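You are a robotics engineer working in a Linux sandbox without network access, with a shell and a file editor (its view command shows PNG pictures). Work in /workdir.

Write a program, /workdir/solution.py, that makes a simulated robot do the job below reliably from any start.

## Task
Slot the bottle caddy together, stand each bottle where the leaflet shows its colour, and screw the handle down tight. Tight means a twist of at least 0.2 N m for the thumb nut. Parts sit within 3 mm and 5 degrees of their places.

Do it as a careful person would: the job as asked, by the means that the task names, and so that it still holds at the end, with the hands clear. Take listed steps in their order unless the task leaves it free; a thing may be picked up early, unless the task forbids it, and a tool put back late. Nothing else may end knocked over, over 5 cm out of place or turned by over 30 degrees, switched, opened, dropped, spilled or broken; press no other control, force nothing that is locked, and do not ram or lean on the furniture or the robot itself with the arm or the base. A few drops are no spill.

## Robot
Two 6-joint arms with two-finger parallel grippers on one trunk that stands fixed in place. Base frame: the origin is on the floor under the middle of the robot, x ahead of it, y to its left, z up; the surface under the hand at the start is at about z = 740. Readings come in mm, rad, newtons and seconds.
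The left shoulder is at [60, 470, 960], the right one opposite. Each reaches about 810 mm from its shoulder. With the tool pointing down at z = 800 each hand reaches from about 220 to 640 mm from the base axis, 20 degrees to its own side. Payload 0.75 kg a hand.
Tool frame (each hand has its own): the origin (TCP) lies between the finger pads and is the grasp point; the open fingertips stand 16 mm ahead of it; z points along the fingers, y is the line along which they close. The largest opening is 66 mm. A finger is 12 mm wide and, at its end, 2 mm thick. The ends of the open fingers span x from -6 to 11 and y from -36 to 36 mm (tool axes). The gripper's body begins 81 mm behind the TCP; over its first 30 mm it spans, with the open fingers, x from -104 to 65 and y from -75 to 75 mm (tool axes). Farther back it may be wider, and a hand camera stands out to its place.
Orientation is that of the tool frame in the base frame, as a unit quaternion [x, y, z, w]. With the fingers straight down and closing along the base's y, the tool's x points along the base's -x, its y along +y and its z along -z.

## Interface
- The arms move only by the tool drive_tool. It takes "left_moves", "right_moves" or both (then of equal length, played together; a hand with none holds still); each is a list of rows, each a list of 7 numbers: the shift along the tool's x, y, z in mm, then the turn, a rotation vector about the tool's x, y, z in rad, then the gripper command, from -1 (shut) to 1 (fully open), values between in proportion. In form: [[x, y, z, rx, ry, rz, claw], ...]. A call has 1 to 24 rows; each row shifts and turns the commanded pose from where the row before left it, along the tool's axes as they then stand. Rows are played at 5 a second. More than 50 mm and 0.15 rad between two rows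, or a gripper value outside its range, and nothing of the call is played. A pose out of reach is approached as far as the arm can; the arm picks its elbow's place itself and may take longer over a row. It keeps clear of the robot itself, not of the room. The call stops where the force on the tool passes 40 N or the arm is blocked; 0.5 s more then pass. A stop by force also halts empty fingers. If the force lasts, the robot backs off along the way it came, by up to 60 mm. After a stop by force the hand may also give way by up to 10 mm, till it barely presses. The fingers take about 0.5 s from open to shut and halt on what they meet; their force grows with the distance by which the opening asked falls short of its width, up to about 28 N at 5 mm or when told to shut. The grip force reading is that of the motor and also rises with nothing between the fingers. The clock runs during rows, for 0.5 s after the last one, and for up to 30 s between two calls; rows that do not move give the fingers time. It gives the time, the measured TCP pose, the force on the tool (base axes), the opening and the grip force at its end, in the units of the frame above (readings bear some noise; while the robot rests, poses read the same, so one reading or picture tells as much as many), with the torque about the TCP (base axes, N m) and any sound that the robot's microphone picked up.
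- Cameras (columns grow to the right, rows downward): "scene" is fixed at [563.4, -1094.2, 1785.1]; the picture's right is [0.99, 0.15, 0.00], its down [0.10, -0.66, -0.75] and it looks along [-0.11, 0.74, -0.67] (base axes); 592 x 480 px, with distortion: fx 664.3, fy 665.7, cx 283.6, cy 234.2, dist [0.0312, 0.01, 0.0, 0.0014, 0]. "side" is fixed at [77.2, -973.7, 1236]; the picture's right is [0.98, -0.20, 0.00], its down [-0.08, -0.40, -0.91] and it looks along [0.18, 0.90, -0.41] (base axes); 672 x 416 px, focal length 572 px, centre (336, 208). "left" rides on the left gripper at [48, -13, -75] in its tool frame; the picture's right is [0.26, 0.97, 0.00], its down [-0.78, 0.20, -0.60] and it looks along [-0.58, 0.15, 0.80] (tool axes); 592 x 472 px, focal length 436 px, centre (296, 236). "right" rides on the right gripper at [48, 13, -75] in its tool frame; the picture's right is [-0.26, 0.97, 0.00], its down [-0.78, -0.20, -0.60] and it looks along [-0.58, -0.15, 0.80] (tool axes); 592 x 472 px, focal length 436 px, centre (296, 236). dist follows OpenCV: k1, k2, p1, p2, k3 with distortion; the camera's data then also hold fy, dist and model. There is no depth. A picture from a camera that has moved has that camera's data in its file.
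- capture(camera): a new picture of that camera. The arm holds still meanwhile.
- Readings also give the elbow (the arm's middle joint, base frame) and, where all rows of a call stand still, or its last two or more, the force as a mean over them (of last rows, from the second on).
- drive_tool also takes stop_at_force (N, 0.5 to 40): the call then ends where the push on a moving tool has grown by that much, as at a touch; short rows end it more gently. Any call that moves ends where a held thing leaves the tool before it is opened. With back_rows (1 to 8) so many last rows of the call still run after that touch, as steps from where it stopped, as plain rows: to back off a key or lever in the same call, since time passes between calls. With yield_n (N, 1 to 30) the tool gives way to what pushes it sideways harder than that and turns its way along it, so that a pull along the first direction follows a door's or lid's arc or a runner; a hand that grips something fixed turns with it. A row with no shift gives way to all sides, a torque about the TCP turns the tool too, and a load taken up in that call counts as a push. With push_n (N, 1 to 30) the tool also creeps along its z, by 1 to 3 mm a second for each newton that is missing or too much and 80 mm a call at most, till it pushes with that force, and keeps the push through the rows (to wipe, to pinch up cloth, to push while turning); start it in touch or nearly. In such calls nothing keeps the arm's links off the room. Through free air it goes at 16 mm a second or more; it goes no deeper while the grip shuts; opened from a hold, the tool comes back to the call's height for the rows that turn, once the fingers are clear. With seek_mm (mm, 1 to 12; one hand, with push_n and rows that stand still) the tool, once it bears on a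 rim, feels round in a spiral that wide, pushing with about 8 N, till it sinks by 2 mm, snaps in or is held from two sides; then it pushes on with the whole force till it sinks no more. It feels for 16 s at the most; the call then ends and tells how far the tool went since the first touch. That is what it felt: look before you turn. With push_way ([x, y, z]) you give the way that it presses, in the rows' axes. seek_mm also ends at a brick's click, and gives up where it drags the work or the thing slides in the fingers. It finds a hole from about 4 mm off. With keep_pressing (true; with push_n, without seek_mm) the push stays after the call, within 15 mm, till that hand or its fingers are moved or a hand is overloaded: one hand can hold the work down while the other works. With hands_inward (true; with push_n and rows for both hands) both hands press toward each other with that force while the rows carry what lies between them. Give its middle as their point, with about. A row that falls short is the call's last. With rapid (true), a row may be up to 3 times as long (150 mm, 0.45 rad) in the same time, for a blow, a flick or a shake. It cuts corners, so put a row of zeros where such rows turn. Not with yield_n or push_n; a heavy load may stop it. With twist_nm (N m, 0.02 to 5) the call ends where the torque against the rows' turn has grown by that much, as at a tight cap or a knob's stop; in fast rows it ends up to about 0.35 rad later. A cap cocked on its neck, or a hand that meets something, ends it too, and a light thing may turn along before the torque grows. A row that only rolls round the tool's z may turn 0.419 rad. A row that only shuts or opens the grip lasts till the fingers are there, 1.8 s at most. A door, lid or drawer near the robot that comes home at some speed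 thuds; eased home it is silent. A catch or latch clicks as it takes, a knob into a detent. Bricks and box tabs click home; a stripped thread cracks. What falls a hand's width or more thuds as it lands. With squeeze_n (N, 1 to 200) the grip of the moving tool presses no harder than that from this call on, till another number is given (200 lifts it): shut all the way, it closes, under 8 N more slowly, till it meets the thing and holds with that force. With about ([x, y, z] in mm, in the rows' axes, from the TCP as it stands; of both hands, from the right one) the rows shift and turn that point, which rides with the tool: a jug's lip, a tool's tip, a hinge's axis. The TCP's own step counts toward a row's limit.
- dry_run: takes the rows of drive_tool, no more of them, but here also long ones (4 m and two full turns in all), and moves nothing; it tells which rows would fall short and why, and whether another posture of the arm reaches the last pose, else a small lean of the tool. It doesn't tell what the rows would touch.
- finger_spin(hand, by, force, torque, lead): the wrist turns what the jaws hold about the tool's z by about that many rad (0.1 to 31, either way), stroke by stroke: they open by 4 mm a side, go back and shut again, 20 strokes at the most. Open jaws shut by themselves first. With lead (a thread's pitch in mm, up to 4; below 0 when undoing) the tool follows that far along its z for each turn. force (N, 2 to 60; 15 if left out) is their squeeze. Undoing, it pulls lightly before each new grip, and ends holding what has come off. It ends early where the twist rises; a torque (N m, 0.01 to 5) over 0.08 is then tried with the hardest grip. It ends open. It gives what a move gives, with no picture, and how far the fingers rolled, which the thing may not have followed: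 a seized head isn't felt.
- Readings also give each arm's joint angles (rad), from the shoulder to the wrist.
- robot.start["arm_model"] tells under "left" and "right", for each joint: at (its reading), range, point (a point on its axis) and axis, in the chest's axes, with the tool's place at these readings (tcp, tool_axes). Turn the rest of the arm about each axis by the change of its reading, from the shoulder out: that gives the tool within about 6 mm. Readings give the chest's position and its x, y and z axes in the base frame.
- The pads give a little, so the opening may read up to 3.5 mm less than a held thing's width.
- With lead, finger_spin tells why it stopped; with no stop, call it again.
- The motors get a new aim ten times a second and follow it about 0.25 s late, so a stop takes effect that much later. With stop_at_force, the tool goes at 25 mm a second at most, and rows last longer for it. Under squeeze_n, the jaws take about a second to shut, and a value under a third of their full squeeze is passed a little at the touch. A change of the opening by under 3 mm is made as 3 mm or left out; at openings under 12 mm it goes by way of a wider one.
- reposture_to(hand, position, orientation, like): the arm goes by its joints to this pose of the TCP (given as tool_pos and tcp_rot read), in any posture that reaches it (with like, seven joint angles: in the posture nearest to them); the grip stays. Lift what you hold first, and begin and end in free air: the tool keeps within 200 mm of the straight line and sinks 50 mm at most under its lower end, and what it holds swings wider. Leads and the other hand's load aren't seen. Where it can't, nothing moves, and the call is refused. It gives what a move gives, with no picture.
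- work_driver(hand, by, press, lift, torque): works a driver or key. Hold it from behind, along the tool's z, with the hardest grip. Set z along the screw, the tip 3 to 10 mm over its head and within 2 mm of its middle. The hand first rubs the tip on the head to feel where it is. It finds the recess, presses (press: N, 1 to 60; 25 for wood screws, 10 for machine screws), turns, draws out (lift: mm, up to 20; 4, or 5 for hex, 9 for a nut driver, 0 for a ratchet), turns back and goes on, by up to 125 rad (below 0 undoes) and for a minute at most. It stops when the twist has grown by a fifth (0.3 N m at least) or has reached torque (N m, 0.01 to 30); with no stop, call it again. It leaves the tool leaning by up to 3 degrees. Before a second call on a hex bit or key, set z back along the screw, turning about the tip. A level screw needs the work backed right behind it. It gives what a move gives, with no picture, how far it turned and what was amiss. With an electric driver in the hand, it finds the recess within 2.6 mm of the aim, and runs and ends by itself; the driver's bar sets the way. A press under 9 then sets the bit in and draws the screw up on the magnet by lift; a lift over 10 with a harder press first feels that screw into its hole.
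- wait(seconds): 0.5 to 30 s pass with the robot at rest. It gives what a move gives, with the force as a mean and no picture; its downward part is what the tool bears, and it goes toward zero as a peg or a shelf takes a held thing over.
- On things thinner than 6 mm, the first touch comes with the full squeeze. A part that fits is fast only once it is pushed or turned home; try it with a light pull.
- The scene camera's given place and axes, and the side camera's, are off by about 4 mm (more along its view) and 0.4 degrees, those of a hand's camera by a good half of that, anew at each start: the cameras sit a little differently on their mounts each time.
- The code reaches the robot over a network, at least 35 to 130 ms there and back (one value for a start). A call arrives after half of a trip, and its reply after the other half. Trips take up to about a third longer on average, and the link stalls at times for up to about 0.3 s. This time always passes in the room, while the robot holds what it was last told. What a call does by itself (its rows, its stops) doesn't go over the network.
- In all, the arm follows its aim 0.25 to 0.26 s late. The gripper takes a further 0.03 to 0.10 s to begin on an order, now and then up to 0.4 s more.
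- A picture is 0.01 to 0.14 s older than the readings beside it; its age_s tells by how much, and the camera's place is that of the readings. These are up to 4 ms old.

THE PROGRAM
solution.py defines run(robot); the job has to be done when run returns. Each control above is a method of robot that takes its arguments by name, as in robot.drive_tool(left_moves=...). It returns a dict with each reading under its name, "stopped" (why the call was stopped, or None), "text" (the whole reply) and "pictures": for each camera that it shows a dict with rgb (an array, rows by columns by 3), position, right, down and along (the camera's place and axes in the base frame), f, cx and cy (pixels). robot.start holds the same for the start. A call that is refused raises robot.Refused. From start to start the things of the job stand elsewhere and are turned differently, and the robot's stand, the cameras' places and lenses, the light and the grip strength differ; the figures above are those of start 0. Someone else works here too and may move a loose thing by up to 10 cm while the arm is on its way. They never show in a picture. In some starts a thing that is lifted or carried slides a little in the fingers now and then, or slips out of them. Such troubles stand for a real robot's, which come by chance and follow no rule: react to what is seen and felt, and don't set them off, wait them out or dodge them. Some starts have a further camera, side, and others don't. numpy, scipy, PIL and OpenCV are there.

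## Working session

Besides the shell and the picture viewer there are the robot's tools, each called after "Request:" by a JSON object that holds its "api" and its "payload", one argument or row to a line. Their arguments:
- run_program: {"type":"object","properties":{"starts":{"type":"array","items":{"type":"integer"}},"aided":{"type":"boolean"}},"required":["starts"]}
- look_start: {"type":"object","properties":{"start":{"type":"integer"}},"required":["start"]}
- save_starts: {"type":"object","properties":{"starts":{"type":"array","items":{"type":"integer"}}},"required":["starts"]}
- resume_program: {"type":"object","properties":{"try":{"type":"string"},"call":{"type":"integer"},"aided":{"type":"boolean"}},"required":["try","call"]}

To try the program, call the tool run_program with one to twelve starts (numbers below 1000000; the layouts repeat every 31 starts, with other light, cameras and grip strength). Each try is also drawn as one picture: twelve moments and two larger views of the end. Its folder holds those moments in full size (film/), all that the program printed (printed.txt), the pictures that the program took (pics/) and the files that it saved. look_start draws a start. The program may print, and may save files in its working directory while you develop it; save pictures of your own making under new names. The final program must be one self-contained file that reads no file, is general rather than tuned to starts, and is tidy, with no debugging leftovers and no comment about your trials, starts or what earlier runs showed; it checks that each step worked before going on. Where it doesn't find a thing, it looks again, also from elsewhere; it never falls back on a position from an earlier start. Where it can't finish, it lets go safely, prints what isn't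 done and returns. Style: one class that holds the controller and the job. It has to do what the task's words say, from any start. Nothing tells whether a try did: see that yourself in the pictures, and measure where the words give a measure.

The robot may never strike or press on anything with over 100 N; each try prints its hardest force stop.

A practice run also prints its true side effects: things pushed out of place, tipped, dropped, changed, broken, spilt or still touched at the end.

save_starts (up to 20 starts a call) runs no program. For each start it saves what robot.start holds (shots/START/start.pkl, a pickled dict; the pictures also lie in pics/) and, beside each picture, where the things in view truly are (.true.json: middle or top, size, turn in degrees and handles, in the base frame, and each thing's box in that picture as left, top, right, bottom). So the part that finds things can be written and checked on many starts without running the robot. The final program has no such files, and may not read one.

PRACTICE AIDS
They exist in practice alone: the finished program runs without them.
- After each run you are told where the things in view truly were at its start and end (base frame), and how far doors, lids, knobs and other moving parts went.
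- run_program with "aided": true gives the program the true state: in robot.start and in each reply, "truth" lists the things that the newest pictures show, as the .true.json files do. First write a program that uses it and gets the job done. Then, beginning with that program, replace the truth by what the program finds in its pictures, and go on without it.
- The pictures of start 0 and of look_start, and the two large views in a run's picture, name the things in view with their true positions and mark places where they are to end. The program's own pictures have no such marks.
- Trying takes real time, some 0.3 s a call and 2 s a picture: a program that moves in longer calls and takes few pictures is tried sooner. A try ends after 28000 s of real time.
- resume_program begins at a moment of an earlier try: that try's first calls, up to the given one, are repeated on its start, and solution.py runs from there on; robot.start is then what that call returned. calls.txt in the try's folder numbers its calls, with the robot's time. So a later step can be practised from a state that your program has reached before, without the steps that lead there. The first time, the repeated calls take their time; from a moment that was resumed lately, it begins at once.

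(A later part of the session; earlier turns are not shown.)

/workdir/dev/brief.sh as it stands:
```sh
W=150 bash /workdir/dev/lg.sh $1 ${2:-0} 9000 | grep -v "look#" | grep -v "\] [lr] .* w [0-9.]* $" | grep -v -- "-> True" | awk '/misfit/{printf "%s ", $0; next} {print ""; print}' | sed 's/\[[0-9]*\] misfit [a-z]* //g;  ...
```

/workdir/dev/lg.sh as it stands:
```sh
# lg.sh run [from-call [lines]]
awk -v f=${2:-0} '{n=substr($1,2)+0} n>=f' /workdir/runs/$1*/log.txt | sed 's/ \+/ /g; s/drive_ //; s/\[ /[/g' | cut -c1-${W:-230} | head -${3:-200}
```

```bash
cd /workdir/dev; bash brief.sh 025_start2
```

```text
[270] FILL cider[353.9 47.3 751.3]
[270] PICK cider120 left lean15 cost1 at[578.7 320.4]
[280] DELIVER left cider[353.9 47.3 751.3]
h83 [1.9 -3.4]t0.7 h46 [1.7 -1. ]t0.7 h18 [1.1 -0.8]t0.5 h11 [1.9 0.8]t0.8 h11 [0.8 0.2]t0.0 h11 [0.8 0.2]t0.0 
[300] FILL cider[285.6 43.7 751.5]
[300] PICK cider102 right lean25 cost2 at[607.7 -270.8]
[308] DELIVER right cider[285.6 43.7 751.5]
h83 [2. -1.3]t0.2 h46 [0.5 -0.5]t0.2 h18 [1.1 0.5]t0.1 h11 [2.1 0.9]t0.4 h11 [0.3 0.5]t0.0 h11 [0.3 0.5]t0.0 
[331] FILL bitter[357. -21. 751.5]
[331] PICK bitter126 left lean25 cost2 at[557.4 415.1]
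[340] DELIVER left bitter[357. -21. 751.5]
h83 [3.1 -4.8]t1.4 h46 [4.4 -2.1]t1.4 h46 [4.8 -4.2]t1.3 h46 [3. -0.5]t0.3 h18 [2.3 -1.6]t0.2 h18 [2.2 0.2]t0.3 h18 [3.1 -0.5]t1.0 h18 [2.1 0.7]t0.5 h18 [2.6 -1.8]t0.6 h11 [3.5 0.8]t0.3 h11 [2.7 0.5]t0.0 
[380] CENTRE left bitter[358. -23.1 751.9] bitter[356.9 -20.6 751.5] 
h18 [1.3 -1.2]t0.1 h11 [1.3 0.8]t0.3 h11 [1.2 0.4]t0.1 h11 [1.2 0.4]t0.1 
[388] FILL bitter[282.4 112. 751.5]
[388] PICK bitter108 right lean33 cost6 at[395.2 -237.5]
[397] DELIVER right bitter[282.4 112. 751.5]
h83 [3.5 -3.3]t1.0 h83 [1.7 4. ]t0.2 h46 [2.5 -1.6]t0.4 h18 [0.8 -0.4]t0.3 h11 [1. 0.8]t0.5 h11 [2.1 0.5]t0.1 
[422] CENTRE right bitter[281.2 113.5 752. ] bitter[282.3 111.7 751.4] 
h18 [1.7 -3.3]t0.5 h18 [3.6 -5. ]t0.5 h18 [2. -1.3]t0.3 h18 [0.3 0.2]t0.2 h11 [0.9 0.2]t0.3 h11 [1.7 0.6]t0.1 h11 [1.7 0.6]t0.1 
[433] FILL ginger[350.1 115.1 751.4]
[433] PARK ginger[588.7 -30.2 740.2] 
[433] PICK ginger114 left lean45 cost15 at[588.7 -30.2]
[443] DELIVER left ginger[540. 260. 740.]
h12 [3.1 2.5]t0.7 h0 [3.2 -0.3]t0.5 
[451] FILL ginger[349.9 115.7 751.4]
[451] PICK ginger114 left lean15 cost3 at[543. 258.8]
[458] DELIVER left ginger[349.9 115.7 751.4]
h83 [2.1 -1.8]t0.4 h46 [2. -1.2]t0.6 h18 [2.1 -1.8]t0.7 h18 [1.5 -0.1]t0.3 h11 [0.7 0.3]t0.4 h11 [1. 0.4]t0.1 h11 [1. 0.4]t0.1 
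[482] FILL ginger[288.9 -23.6 751.5]
[482] PICK ginger132 right lean15 cost4 at[504.5 -191.3]
[490] DELIVER right ginger[288.9 -23.6 751.5]
h84 [1.7 0.9]t0.1 h47 [1.4 1. ]t0.4 h18 [1.8 0.9]t0.2 h18 [1.4 -1.8]t0.3 h11 [6.7 1.5]t2.6 h11 [1.5 0.9]t0.0 h11 [1.5 0.9]t0.0 
[517] FILL handle[319.4 46.3 905.1]
[517] PICK handle96 left lean10 cost3 at[497.9 509. ]
[527] DELIVER left handle[319.4 46.4 905.1]
h194 [2.5 -0.8]t0.2 h194 [2.1 -3.1]t0.1 h194 [0.8 -0.5]t0.1 h179 [0.5 0.7]t0.1 h165 [0.8 0.2]t0.3 h165 [0.4 0.2]t0.4 
[552] FILL nut[325.1 -64.9 925.8]
[552] PICK nut138 right lean0 cost3 at[414.1 -140.5]
[561] DELIVER right nut[325.1 -64.9 925.8]
h193 [1.8 -1. ]t0.6 h193 [0.9 0.6]t0.4 h193 [2.1 -2.1]t0.4 h193 [0.4 1.2]t0.1 h186 [1.5 1.5]t0.9 h193 [0.6 0.3]t3.7 h186 [1.7 1.8]t2.0 h193 [0.9 -0.4]t0.9 h193 [1.8 2.3]t1.7 h193 [0.7 -0.7]t0.6 h186 [2. 2.]t2.5 h193 [2.6 -3.7]t0.5 h193 [0.6 -1.5]t0.4 h186 [2.8 2.7]t2.8 h193 [0.5 -1.8]t1.2 h186 [0.7 4.5]t1.3 h193 [0.2 0.2]t0.8 h186 [0.3 4.6]t0.9 h193 [2.5 -4.6]t3.6 h193 [0.7 0.6]t0.3 h186 [0.4 4.2]t2.0 h193 [2.2 -1.1]t1.5 h193 [0.4 -0.1]t0.7 h186 [0.3 4. ]t1.1 h193 [1.8 0.1]t0.6 h193 [1.5 0.3]t0.4 h193 [0.3 -0.1]t0.2 h186 [2.4 1.7]t2.2 h193 [0.2 -1.9]t1.1 h186 [1.9 3.3]t1.3 
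[657] deliver RAISED the nut does not go into its place
[657] fill RAISED the nut does not go into its place
[657] fill:1795/deliver:1700/lower:1677 RuntimeError('the nut does not go into its place')
```

```bash
cd /workdir/dev; W=200 bash lg.sh 025_start2 558 62 | sed 's/ \(fra\|han\|sid\|mid\|cro\|sta\|gin\|cid\|bit\)[0-9]*\/[0-9]*//g; s/ !\(sid\|gin\|cid\|bit\|cro\|mid\)[0-9/]*//g'
```

```text
[558] r 9 t940 [418.1 -148.2 764.1] F [0.7 -0.4 1. ] Mz 0.01 w 48.0 
[559] r 2 t941 [417.9 -148.1 763.9] F [-0.8 -1. 2.3] Mz -0.03 w 24.2 
[560] r 7 t943 [417.4 -148. 797.1] F [1.8 1.5 -3.7] Mz -0.02 w 24.2 
[561] look#128 r nut76/85 | moved ['nut[0.1 0.5 0.7 -1.1 0.3 -0. ]']
[561] pick -> True
[561] DELIVER right nut[325.1 -64.9 925.8]
[562] r 10 t946 [415.6 -147.2 964.6] F [-0.3 1. -2.3] Mz -0.05 w 24.2 
[563] r 8 t949 [324. -71.4 979.5] F [0.9 0.3 -2.2] Mz -0.04 w 24.2 
[564] l 2 t950 [250. 444.5 1099.9] F [1.1 -0.6 1. ] Mz 0.03 w 65.9 
[565] l 17 t954 [338.2 100.9 1103.8] F [-2.6 3. -1.9] Mz 0.02 w 65.9 
[566] look#129 l !han61/28 nut70/65 | moved ['bit[0.8 -1.5 1.4 -1.2 -0.2 -0.2]', 'nut[0.5 0.1 -0.3 1.5 -0.5 -0.1]']
[567] look#130 r nut77/85 | moved ['nut[0.3 1.1 1.2 9.5 -2.7 -0. ]']
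[568] r 8 t958 [324.9 -73.7 954.9] F [-1.9 -4.2 -1.4] Mz 0.01 w 24.2 
[569] look#131 l nut63/87 | moved ['nut[0.1 0.2 -0.7 -0.5 0.3 0. ]']
[570] look#132 r nut73/84 | moved ['nut[-0. -0.4 0.1 -0.4 -0. 0. ]']
[570] misfit nut h193 [1.8 -1. ] tilt 0.6
[571] r 7 t961 [324.3 -72.5 956.6] F [1.4 1.1 1.1] Mz 0.01 w 24.2 
[572] look#133 l nut67/87 | moved ['nut[0. 0.2 -0.3 -0.2 0.1 0. ]']
[573] look#134 r nut73/83 | moved ['nut[-0.2 -0.3 0.1 -0.2 0.1 0. ]']
[573] misfit nut h193 [0.9 0.6] tilt 0.4
[574] r 6 t964 [323.1 -72.7 954.1] F [2.7 1.9 0.1] Mz -0.03 w 24.2 
[575] look#135 l nut70/85 | moved ['nut[0. 0.1 -0.3 -0.3 0.2 0. ]']
[576] look#136 r nut77/84 | moved ['nut[-0.1 -0.1 0.1 0. 0. 0. ]']
[576] misfit nut h193 [2.1 -2.1] tilt 0.4
[577] r 7 t967 [324.3 -71.5 957.5] F [-0.2 -0.9 -0.4] Mz -0.01 w 24.2 
[578] look#137 l nut65/85 | moved ['nut[0. 0.2 -0.4 -0.1 0.2 -0. ]']
[579] look#138 r nut73/83 | moved ['nut[0.1 -0.2 0.2 -0. -0. -0. ]']
[579] misfit nut h193 [0.4 1.2] tilt 0.1
[580] r 5 t970 [324.9 -71. 950.4] F [-1. -1.8 8.7] Mz -0.02 w 24.2 
[581] look#139 l nut61/87 | moved ['nut[0.1 0.1 -0. 0.5 -0.1 -0. ]']
[582] look#140 r nut75/78 | moved ['nut[0.1 0.6 0.3 1.1 -0.2 0. ]']
[582] misfit nut h186 [1.5 1.5] tilt 0.9
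[583] r 8 t973 [325. -72.4 955.4] F [0.3 0.7 0.3] Mz 0.0 w 24.4 
[584] look#141 l nut70/88 | moved ['nut[0. 0.2 -0.1 0.4 -0.1 0. ]']
[585] look#142 r nut73/79 | moved ['nut[0.3 0.8 0.8 6.1 -2. 0. ]']
[585] misfit nut h193 [0.6 0.3] tilt 3.7
[586] r 6 t976 [324.4 -70.8 950.1] F [-1.9 -2.5 3.6] Mz 0.02 w 24.4 
[587] look#143 l nut79/82 | moved ['nut[0.1 0.2 -0.2 0.2 -0. 0. ]']
[588] look#144 r nut76/81 | moved ['nut[-0. 0.1 -0.2 2.2 -0.4 0. ]']
[588] misfit nut h186 [1.7 1.8] tilt 2.0
[589] r 8 t979 [324.9 -71.5 954.8] F [0.3 1.4 0.1] Mz 0.02 w 24.4 
[590] look#145 l | moved ['nut[0. 0. 0. -0. -0. 0.]']
[591] look#146 r nut76/80 | moved ['nut[-0. 0.2 0.2 1.5 -0.2 0. ]']
[591] misfit nut h193 [0.9 -0.4] tilt 0.9
[592] r 6 t982 [324.1 -70.7 957.3] F [0.2 0.1 0.2] Mz 0.01 w 24.4 
[593] look#147 l | moved ['nut[0. 0. 0. 0. -0. 0.]']
[594] look#148 r nut78/81 | moved ['nut[0.1 0.4 0.1 2.5 -0.6 0. ]']
[594] misfit nut h193 [1.8 2.3] tilt 1.7
[595] r 6 t984 [324.1 -72.7 954.1] F [-0.4 0.8 0.5] Mz -0.01 w 24.4 
[596] look#149 l | moved ['nut[0. 0. 0. 0. -0. 0.]']
[597] look#150 r nut75/81 | moved ['nut[-0.1 0.2 0.1 1. -0.2 0. ]']
[597] misfit nut h193 [0.7 -0.7] tilt 0.6
[598] r 5 t987 [324.5 -72.1 950.3] F [-3.3 -3.3 8.8] Mz 0.01 w 24.4 
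[599] look#151 l | moved ['nut[-0. 0. 0. 0. -0. 0.]']
[600] look#152 r nut75/80 !fra91/14 | moved ['nut[0.7 1.8 -0.6 3.3 -0.8 -0. ]']
[600] misfit nut h186 [2. 2.] tilt 2.5
[601] r 8 t990 [324.6 -73.4 952.4] F [1.9 1.9 1.9] Mz -0.03 w 24.4 
[602] look#153 l | moved ['nut[0. 0. 0. 0. -0. 0.]']
[603] look#154 r nut71/81 | moved ['nut[0.6 2.2 -0.7 -0.7 0.1 0. ]']
[603] misfit nut h193 [2.6 -3.7] tilt 0.5
[604] r 7 t993 [323.9 -75.7 954.5] F [2.6 2.5 0.1] Mz 0.04 w 24.4 
[605] look#155 l | moved ['nut[0. 0. 0.1 0. -0. 0. ]']
```

```bash
cd /workdir; ls; ls src dev; wc -l src/*; cat src/a_geometry.py src/b_shapes.py
```

```text
dev
pics
runs
shots
solution.py
src
start0
view
dev:
all.sh
an1.py
an2.py
an3.py
an4.py
an5.py
an6.py
an7.py
base0.py
body.pkl
brief.sh
col.pkl
col.py
cover.py
dbg.py
dims.py
e_motion.old
ed.py
f2.py
f3.py
fake.py
fit1.pkl
fit1.py
fit2.pkl
fit2.py
fitb.py
geo0.py
lay.py
lg.sh
lk.py
m0.pkl
m1.pkl
m2.pkl
m4.pkl
m5.pkl
m6.pkl
m_n.py
m_p.py
m_q.py
m_res.py
m_survey.py
mk.py
off.py
p1.py
p2.py
p3.py
p4.py
p5.py
p6.py
p7.py
p8.py
p_body.py
p_lift.py
py
rect.py
res.py
s1.py
s2.py
sheet.py
t1.py
t10.py
t11.py
t12.py
t13.py
t2.py
t3.pkl
t3.py
t4.pkl
t4.py
t5.py
t6.py
t7.py
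t8.py
t9.py
truth.pkl

src:
a_geometry.py
b_shapes.py
c_vision.py
d_filter.py
e_looking.py
f_motion.py
g_choosing.py
h_job.py
  165 src/a_geometry.py
  242 src/b_shapes.py
  276 src/c_vision.py
  276 src/d_filter.py
  184 src/e_looking.py
  201 src/f_motion.py
  207 src/g_choosing.py
  265 src/h_job.py
 1816 total
"""Slots the bottle caddy together, fills it as the leaflet shows, and screws the handle down.

The hand cameras match shape models to their pictures. One Kalman filter holds the places of all
things together with the errors of both arms, so that each look improves both. Lengths are in mm.
"""
from functools import cache
from itertools import permutations, product
from types import SimpleNamespace

import cv2
import numpy as np
from numpy.linalg import inv, norm
from scipy.interpolate import PchipInterpolator
from scipy.sparse.csgraph import dijkstra
from scipy.spatial import ConvexHull
from scipy.spatial.transform import Rotation

TABLE = 740.0
HANDS = ("left", "right")
OTHER = {"left": "right", "right": "left"}
SIDE = {"left": 1, "right": -1}
JOINT_SIGNS = {"left": np.array([-1, 1, 1, -1, 1, -1]), "right": np.ones(6)}
UPPER_ARM, ELBOW_BEND, FOREARM, HAND = np.hypot(59.55, 300), np.arctan2(59.55, 300), 300.0, 199.7
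JOINT_LOW = np.array([-2.2, -1.3, 0.42, -2.6, 0.2, -2.96])
JOINT_HIGH = np.array([2.2, 1.17, 2.75, 2.6, 2.14, 2.96])
STIFFNESS = np.array([43.0, 290, 200, 12, 130, 10])
OPENING = 66.0
DEG = np.pi / 180
UP = np.array([0.0, 0, 1])


# ---------------------------------------------------------------- poses and kinematics

def pose(x=0.0, y=0.0, z=0.0, yaw=0.0, pitch=0.0, roll=0.0):
    """The pose at a place, turned about z, then about its own y, then about its own x."""
    (cz, cy, cx), (sz, sy, sx) = np.cos([yaw, pitch, roll]), np.sin([yaw, pitch, roll])
    return np.array([[cz * cy, cz * sy * sx - sz * cx, cz * sy * cx + sz * sx, x],
                     [sz * cy, sz * sy * sx + cz * cx, sz * sy * cx - cz * sx, y],
                     [-sy, cy * sx, cy * cx, z],
                     [0, 0, 0, 1]])


def assemble(turn, place):
    out = np.eye(4)
    out[:3, :3], out[:3, 3] = turn, place
    return out


def step_pose(step):
    """The pose after a shift step[:3] and a turn by the rotation vector step[3:]."""
    return assemble(Rotation.from_rotvec(step[3:]).as_matrix(), step[:3])


def step_between(first, second):
    change = inv(first) @ second
    return np.r_[change[:3, 3], Rotation.from_matrix(change[:3, :3]).as_rotvec()]


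def stride(first, second):
    step = step_between(first, second)
    return max(norm(step[:3]), 300 * norm(step[3:]))


def blend(first, second, part):
    return first @ step_pose(step_between(first, second) * part)


def raised(at, height):
    return pose(z=height) @ at


def carry(at, points):
    return np.asarray(points) @ at[:3, :3].T + at[:3, 3]


def heading(at):
    return np.arctan2(at[1, 0], at[0, 0])


def tilt(at):
    return np.arccos(np.clip(at[2, 2], -1, 1))


def wrap(angle, period=2 * np.pi):
    return (angle + period / 2) % period - period / 2


def unit(vectors):
    return vectors / (norm(vectors, axis=-1, keepdims=True) + 1e-12)


def adjoint(at):
    """Takes a small step in a pose's own axes to a twist about the origin."""
    turn = at[:3, :3]
    return np.block([[turn, np.cross(at[:3, 3], turn.T).T], [np.zeros((3, 3)), turn]])


def pointing(yaw, lean=0.0, roll=0.0):
    """A tool that points down with its camera facing yaw, its fingers leaning that way by lean."""
    return pose(yaw=yaw, pitch=-lean, roll=roll) @ pose(pitch=np.pi)


def shoulder(hand):
    return pose(60, 470 * SIDE[hand], 960)


def links(root, q):
    """The frame at each joint, from the shoulder at root out, and last the tool."""
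    base = root @ pose(yaw=q[0])
    upper = base @ pose(pitch=q[1] + ELBOW_BEND)
    fore = upper @ pose(z=UPPER_ARM, pitch=q[2] - ELBOW_BEND)
    rolled = fore @ pose(z=FOREARM, yaw=q[3])
    wrist = rolled @ pose(pitch=q[4])
    return base, upper, fore, rolled, wrist, wrist @ pose(z=HAND, yaw=q[5])


def forward(root, q):
    return links(root, q)[5]


def joint_twists(root, q):
    frames = links(root, q)
    axes = np.array([frame[:3, axis] for frame, axis in zip(frames, (2, 1, 1, 2, 1, 2))])
    return np.hstack([np.cross([frame[:3, 3] for frame in frames], axes), axes]).T


def inverse(root, tool):
    """Joint angles for a tool pose; beyond reach they stretch the arm toward it."""
    tool = inv(root) @ tool
    wrist = tool[:3, 3] - HAND * tool[:3, 2]
    bend = np.arccos(np.clip((wrist @ wrist - UPPER_ARM ** 2 - FOREARM ** 2) / (2 * UPPER_ARM * FOREARM), -1, 1))
    swing = np.arctan2(wrist[1], wrist[0])
    rise = (np.arctan2(np.hypot(wrist[0], wrist[1]), wrist[2])
            - np.arctan2(FOREARM * np.sin(bend), UPPER_ARM + FOREARM * np.cos(bend)))
    rest = pose(yaw=swing, pitch=rise + bend)[:3, :3].T @ tool[:3, :3]
    return np.array([swing, rise - ELBOW_BEND, bend + ELBOW_BEND, np.arctan2(rest[1, 2], rest[0, 2]),
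                     np.arccos(np.clip(rest[2, 2], -1, 1)), np.arctan2(rest[2, 1], -rest[2, 0])])


def slack(q):
    """How far the joint angles stay inside their working range."""
    return min((q - JOINT_LOW).min(), (JOINT_HIGH - q).min())


def lead(q, way, force=np.zeros(3), load=0.0):
    """How far the joints' commands have to lead for weight, a load's weight, friction and a force of the tool."""
    root = np.eye(4)
    place = forward(root, q)[:3, 3]
    reach, burden = norm(place[:2]), 1 + 0.095 * load
    weight = np.array([0, 0.039 * reach, 9, 0, 0, 0]) * burden
    friction = np.array([1.5, 0.028 * reach * burden, 8, 2, 4, 2.5])
    return (way * friction - weight + joint_twists(root, q).T @ np.r_[force, np.cross(place, force)] / STIFFNESS) / 1000


def outreach(root, at):
    return norm(at[..., :2, 3] - root[:2, 3], axis=-1)


def eased(length):
    """The parts of the way at each row of a move that starts and ends gently, by at most 1 / length a row."""
    count = int(length) + min(3, 1 + int(2 * length))
    speeds = np.minimum(np.minimum(np.arange(1, count + 1), np.arange(count, 0, -1)), 2.5)
    return np.cumsum(speeds) / speeds.sum()


# ---------------------------------------------------------------- shapes

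def prism(outline, axis, low, high):
    outline = np.array(outline, float)
    return np.vstack([np.insert(outline, axis, low, 1), np.insert(outline, axis, high, 1)])


def box(x0, x1, y0, y1, z0, z1):
    return prism([(x0, y0), (x1, y0), (x1, y1), (x0, y1)], 2, z0, z1)


def ring(x, y, radius, z, count):
    angle = np.arange(count) * 2 * np.pi / count
    return np.c_[x + radius * np.cos(angle), y + radius * np.sin(angle), np.full(count, z)]


def facets(corners):
    planes = ConvexHull(corners).equations
    return planes[np.unique(planes.round(4) + 0.0, axis=0, return_index=True)[1]]


def depths(planes, points):
    """Signed distance, never too large, from each point to the nearest of some convex pieces."""
    return (planes[:, :, :3] @ points.T + planes[:, :, 3:]).max(1).min(0)


def solid(pieces=(), turned=(), rims=(), step=3.0, grain=11.0):
    """A shape of convex pieces, turned parts (x, y, profile of radius and height) and sharp rims.

    It holds planes for hiding and clearance, samples of its edges and outlines, and skin points.
    """
    rng = np.random.default_rng(0)
    frusta, outline = [], []
    for x, y, profile in turned:
        for (r0, z0), (r1, z1) in zip(profile, profile[1:]):
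            if z1 > z0:
                frusta.append(np.vstack([ring(x, y, r0, z0, 12), ring(x, y, r1, z1, 12)]))
                count = round(np.hypot(r1 - r0, z1 - z0) / step)
                outline += [(x, y, r0 + (r1 - r0) * part, z0 + (z1 - z0) * part, (r0 - r1) / (z1 - z0))
                            for part in (np.arange(count) + 0.5) / max(count, 1)]
    hulls = [*pieces, *frusta]
    planes = [facets(corners) for corners in hulls]
    points, ways = [np.zeros((0, 3))], [np.zeros((0, 3))]
    for corners, faces in zip(pieces, planes):
        on = np.abs(corners @ faces[:, :3].T + faces[:, 3]) < 1e-4
        for i, j in zip(*np.nonzero(np.triu(on.astype(int) @ on.T >= 2, 1))):
            count = int(norm(corners[j] - corners[i]) / step)
            points.append(corners[i] + np.outer(np.arange(count) + 0.5, corners[j] - corners[i]) / max(count, 1))
            ways.append(np.tile(unit(corners[j] - corners[i]), (count, 1)))
    most = max(map(len, planes))
    planes = np.array([np.resize(faces, (most, 4)) for faces in planes])
    points, ways = np.vstack(points), np.vstack(ways)
    side = unit(np.cross(ways, [0.3, 0.5, 0.81]))
    buried = [depths(planes, points + 0.3 * (side * np.cos(a) + np.cross(ways, side) * np.sin(a))) < 1e-6
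              for a in np.arange(0, 360, 10) * DEG]
    sharp = np.mean(buried, 0) < 0.45
    points, ways = points[sharp], ways[sharp]
    for x, y, radius, z in rims:
        circle = ring(x, y, radius, z, max(12, int(2 * np.pi * radius / step)))
        points, ways = np.vstack([points, circle]), np.vstack([ways, unit(np.cross(UP, circle - [x, y, z]))])
    skin = []
    for corners in hulls:
        triangles = corners[ConvexHull(corners).simplices]
        areas = norm(np.cross(triangles[:, 1] - triangles[:, 0], triangles[:, 2] - triangles[:, 0]), axis=1) / 2
        chosen = np.searchsorted(np.cumsum(areas), np.arange(grain ** 2 / 2, areas.sum(), grain ** 2))
        skin.append(np.einsum("nk,nki->ni", rng.dirichlet([1, 1, 1], len(chosen)), triangles[chosen]))
    corners = np.vstack(hulls)
    middle = (corners.min(0) + corners.max(0)) / 2
    skin = rng.permutation(np.vstack(skin))
    return SimpleNamespace(planes=planes, points=points, ways=ways, outline=np.reshape(outline, (-1, 5)), skin=skin,
                           hulls=hulls, corners=corners, low=corners.min(0), high=corners.max(0), middle=middle,
                           radius=norm(corners - middle, axis=1).max(), paints=[], halo=[], round=not pieces,
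                           feelers=np.vstack([skin, corners, points[::max(1, int(grain / step))]]))


def painted(shape, *paints, halo=()):
    """Adds colour probes, each a paint with the heights between which it lies, and points that lack the first."""
    shape.halo = halo
    for name, low, high in paints:
        points = shape.middle + 0.9 * (shape.skin - shape.middle) if shape.radius < 40 else shape.skin
        shape.paints.append((name, points[(points[:, 2] >= low) & (points[:, 2] <= high)][:60]))
    return shape


FEET, FLOOR, CLEAT_TOP, WALL_TOP, THREAD_TOP, STUD_TOP, STUD_X = 3.3, 11.3, 75.8, 165.0, 185.6, 188.0, 111.0
CELL, BOARD_HEIGHT, HANDLE_HEIGHT, NUT_HEIGHT = 68.0, 62.0, 14.5, 14.0
STAND_PITCH, STAND_FLOOR = 38.0, 8.0
BOARDS = ("middle", "side", "cross")
BOTTLES = {"cider": "yellow", "bitter": "red", "ginger": "blue"}
ROUND = (*BOTTLES, "nut")
# The caps in the leaflet's view from above, row by row, in the frame of the sheet's lower edge.
DOTS = np.array([(0.5 * up, y, 1 + 0.866 * up) for up in (61, 32) for y in (-99, -128, -157)])


def frame_shape():
    pieces = [box(-117, 117, -82, 82, FEET, FLOOR)]
    gable = [(-82, FLOOR), (82, FLOOR), (82, CLEAT_TOP), (18, WALL_TOP), (-18, WALL_TOP), (-82, CLEAT_TOP)]
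    for end in (-1, 1):
        pieces.append(prism(gable, 0, end * 105, end * 117))
        for side, (a, b) in product((-1, 1), ((3.4, CELL - 3.4), (CELL + 3.4, 82))):
            cleat = np.vstack([box(99, 105, a, b, FLOOR, CLEAT_TOP - 4),
                               box(101.1, 105, a + 2.5, b - 2.5, CLEAT_TOP, CLEAT_TOP)[:4]])
            pieces.append(cleat * [end, side, 1])
    studs = [(end * STUD_X, 0, [(2.9, WALL_TOP), (2.9, STUD_TOP - 4), (2.2, STUD_TOP)]) for end in (-1, 1)]
    return painted(solid(pieces, studs, grain=14), ("wood", 0, WALL_TOP))


def board_shape(kind):
    """A board with its origin under its middle. Cross boards are slotted from below, others from above."""
    cross = kind == "cross"
    half, slots = (81.8, (-CELL, 0, CELL)) if cross else (104.4, (-CELL / 2, CELL / 2))
    cuts = [-half, *(slot + way * 3.65 for slot in slots for way in (-1, 1)), half]
    outlines = [[(a + 2.4, 62), (b - 2.4, 62), (b, 59.3), (b, 30.6), (a, 30.6), (a, 59.3)]
                for a, b in zip(cuts[::2], cuts[1::2])]
    outlines.append([(-half, 30.6), (half, 30.6), (half, 2.6), (half - 2.4, 0), (2.4 - half, 0), (-half, 2.6)])
    pieces = [prism([(x, BOARD_HEIGHT - z if cross else z) for x, z in outline], 1, -3, 3) for outline in outlines]
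    return painted(solid(pieces), ({"cross": "brown", "side": "green", "middle": "wood"}[kind], 40, 60))


def stand_shape():
    ribs = [box(-70, 70, k * STAND_PITCH + side * 3.75, k * STAND_PITCH + side * 9.75, STAND_FLOOR, 22)
            for k in range(-2, 3) for side in (-1, 1)]
    return painted(solid([box(-70, 70, -92, 92, 0, STAND_FLOOR), *ribs], grain=25), ("brown", 4, 23))


def bottle_shape(kind):
    core = [(25.5, 0), (27.8, 4), (28, 88), (24, 101), (14.5, 117), (12, 128), (12, 138.4), (14.9, 138.4),
            (13.4, 143.7), (12, 144.9)]
    rims = [(0, 0, 27.9, 3.4), (0, 0, 15, 138.4), (0, 0, 13.5, 143.8), (0, 0, 12.1, 145)]
    shape, heights = solid([], [(0, 0, core)], rims, 2.4, 9), np.r_[4:86:3, 86:126, 126:137:2]
    glass = PchipInterpolator([4, 84, 92, 98, 104, 110, 116, 122, 128, 137],
                              [27.9, 28.3, 27.2, 26.1, 23, 19.6, 16.2, 14, 13.2, 12.4])
    shape.outline = np.c_[np.zeros((len(heights), 2)), glass(heights), heights, -glass(heights, 1)]
    return painted(shape, (BOTTLES[kind], 139, 146), (kind, 80, 115), halo=ring(0, 0, 27, 141, 12))


@cache
def shape_of(kind):
    if kind in BOTTLES:
        return bottle_shape(kind)
    if kind in BOARDS:
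        return board_shape(kind)
    if kind == "handle":
        holes = [(end * STUD_X, 0, 3.7, z) for end in (-1, 1) for z in (0, HANDLE_HEIGHT)]
        halo = np.array(list(product(range(-110, 111, 44), (-30, 30), [7])))
        return painted(solid([box(-124, 124, -12, 12, 0, HANDLE_HEIGHT)], rims=holes), ("wood", 1, 16), halo=halo)
    if kind == "nut":
        rims = [(0, 0, 12.4, NUT_HEIGHT), (0, 0, 3.1, NUT_HEIGHT), (0, 0, 12.6, 5)]
        shape = solid([], [(0, 0, [(7, 0), (7, 5), (12.9, 5), (12.9, NUT_HEIGHT)])], rims, 1.5, 6)
        return painted(shape, ("brass", 5, 15), halo=ring(0, 0, 26, 9, 12))
    if kind == "leaflet":
        return solid([prism([(0, 0), (150, 263), (153, 261), (3, 0)], 1, -210, 210)], step=6, grain=40)
    if kind == "room":
        housings = [box(-20, 148, side * 382, side * 558, 833, 995) for side in (-1, 1)]
        return solid([box(-200, 175, -800, 800, 500, 835), *housings], step=2000, grain=500)
    if kind == "table":
        return solid([box(0, 1000, -900, 900, 500, TABLE - 4)], step=2000, grain=500)
    if kind == "berth":
        return solid([box(-117, 117, -82, 82, 0, STUD_TOP)], step=200, grain=200)
    return {"frame": frame_shape, "stand": stand_shape}[kind]()


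def joined(parts):
    """One shape of several that have flat faces, each given with its pose."""
    whole = solid([carry(at, hull) for shape, at in parts for hull in shape.hulls], step=4, grain=40)
    whole.paints = [(name, carry(at, points[:20])) for shape, at in parts for name, points in shape.paints]
    return whole


@cache
def finger_shape(side):
    """A finger with its pad in the plane y = 0, and the edges of it that its own camera sees."""
    def section(z, x0, x1, y0, y1):
        return box(x0, x1, side * y0, side * y1, z, z)[:4]
    waist, heel = section(-12, -12, 14, 0, 14), section(-50, -25, 22, 6, 30)
    shape = solid([np.vstack([section(16, -2, 8.5, 0, 2.5), waist]), np.vstack([waist, heel]),
                   np.vstack([heel, section(-81, -18, 18, 8, 30)])], step=8, grain=12)
    lines = [((8.554, 2.94, 14), (15.853, 18.403, -22), 24), ((-2.246, 0.109, 14), (-17.305, 4.27, -28), 24),
             ((4, -0.087, 15.857), (-3, -0.029, 15.62), 6)]
    shape.marks = np.vstack([np.linspace(a, b, count) for a, b, count in lines]) * [1, side, 1]
    shape.mark_ways = unit(np.vstack([[np.subtract(b, a)] * count for a, b, count in lines]) * [1, side, 1])
    return shape


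@cache
def arm_shapes(hand):
    """Upper arm, forearm, wrist and gripper body, in the frames that links() gives."""
    y = -13 * SIDE[hand]
    gripper = [box(-20, 18, -75, 75, -102, -76), box(-26, 22, -26, 26, -150, -102),
               box(-106, -26, -25, 25, -142, -94), box(18, 65, y - 12, y + 12, -94, -71)]
    return [solid(pieces, step=grain, grain=grain) for pieces, grain in (
        ([box(-70, 30, -35, 35, 0, 330)], 60), ([box(-25, 25, -35, 35, -25, 300)], 30),
        ([box(-28, 28, -32, 32, -25, 50)], 20), (gripper, 14))]


def arm_parts(hand, root, q, width):
    """The shapes of an arm with their poses, the two fingers and the gripper's body last."""
    frames, shapes = links(root, q), arm_shapes(hand)
    fingers = [(finger_shape(side), frames[5] @ pose(y=side * width / 2)) for side in (-1, 1)]
    return [*zip(shapes, (frames[1], frames[2], frames[4])), *fingers, (shapes[3], frames[5])]


def hides(shape, points, eye, margin=-0.08):
    """Which points the shape hides from the eye, all given in the shape's own frame."""
    ray = eye - points
    along = np.clip(((shape.middle - points) * ray).sum(1) / (ray * ray).sum(1), 0, 1)
    hidden = norm(points + along[:, None] * ray - shape.middle, axis=1) < shape.radius + 2
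    if hidden.any():
        near = shape.planes[:, :, :3] @ points[hidden].T + shape.planes[:, :, 3:] - margin
        far = (shape.planes[:, :, :3] @ eye + shape.planes[:, :, 3] - margin)[:, :, None]
        crossing = near / (near - far + 1e-12)
        enter = np.where(near > 0, np.where(far > 0, 2, crossing), 0).max(1)
        leave = np.where((far > 0) & (near <= 0), crossing, 1).min(1)
        hidden[hidden] = (enter < leave).any(0)
    return hidden


def distance(shape, at, points, enough):
    """The least distance from points to a shape at a pose, up to enough."""
    local = (points - at[:3, 3]) @ at[:3, :3]
    bounds = np.maximum(shape.low - local, local - shape.high).max(1)
    close = bounds < max(enough, 0)
    return min(enough, np.maximum(depths(shape.planes, local[close]), bounds[close]).min()) if close.any() else enough


def clearance(parts, obstacles, enough=50.0):
    """The least distance, up to enough, from parts (shape, pose) to obstacles (shape, pose, allowance)."""
    middles = np.array([carry(at, shape.middle) for shape, at in parts])
    radii = np.array([shape.radius for shape, _ in parts])
    feelers = [carry(at, shape.feelers) for shape, at in parts]
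    least = enough
    for shape, at, allowance in obstacles:
        local = (middles - at[:3, 3]) @ at[:3, :3]
        gaps = norm(np.maximum(np.maximum(shape.low - local, local - shape.high), 0), axis=1) - radii
        for index in np.nonzero(gaps - allowance < least)[0]:
            gap = distance(shape, at, feelers[index], least + allowance)
            if gap < 20:
                gap = distance(*parts[index], carry(at, shape.corners), gap)
            least = gap - allowance
    return least
```

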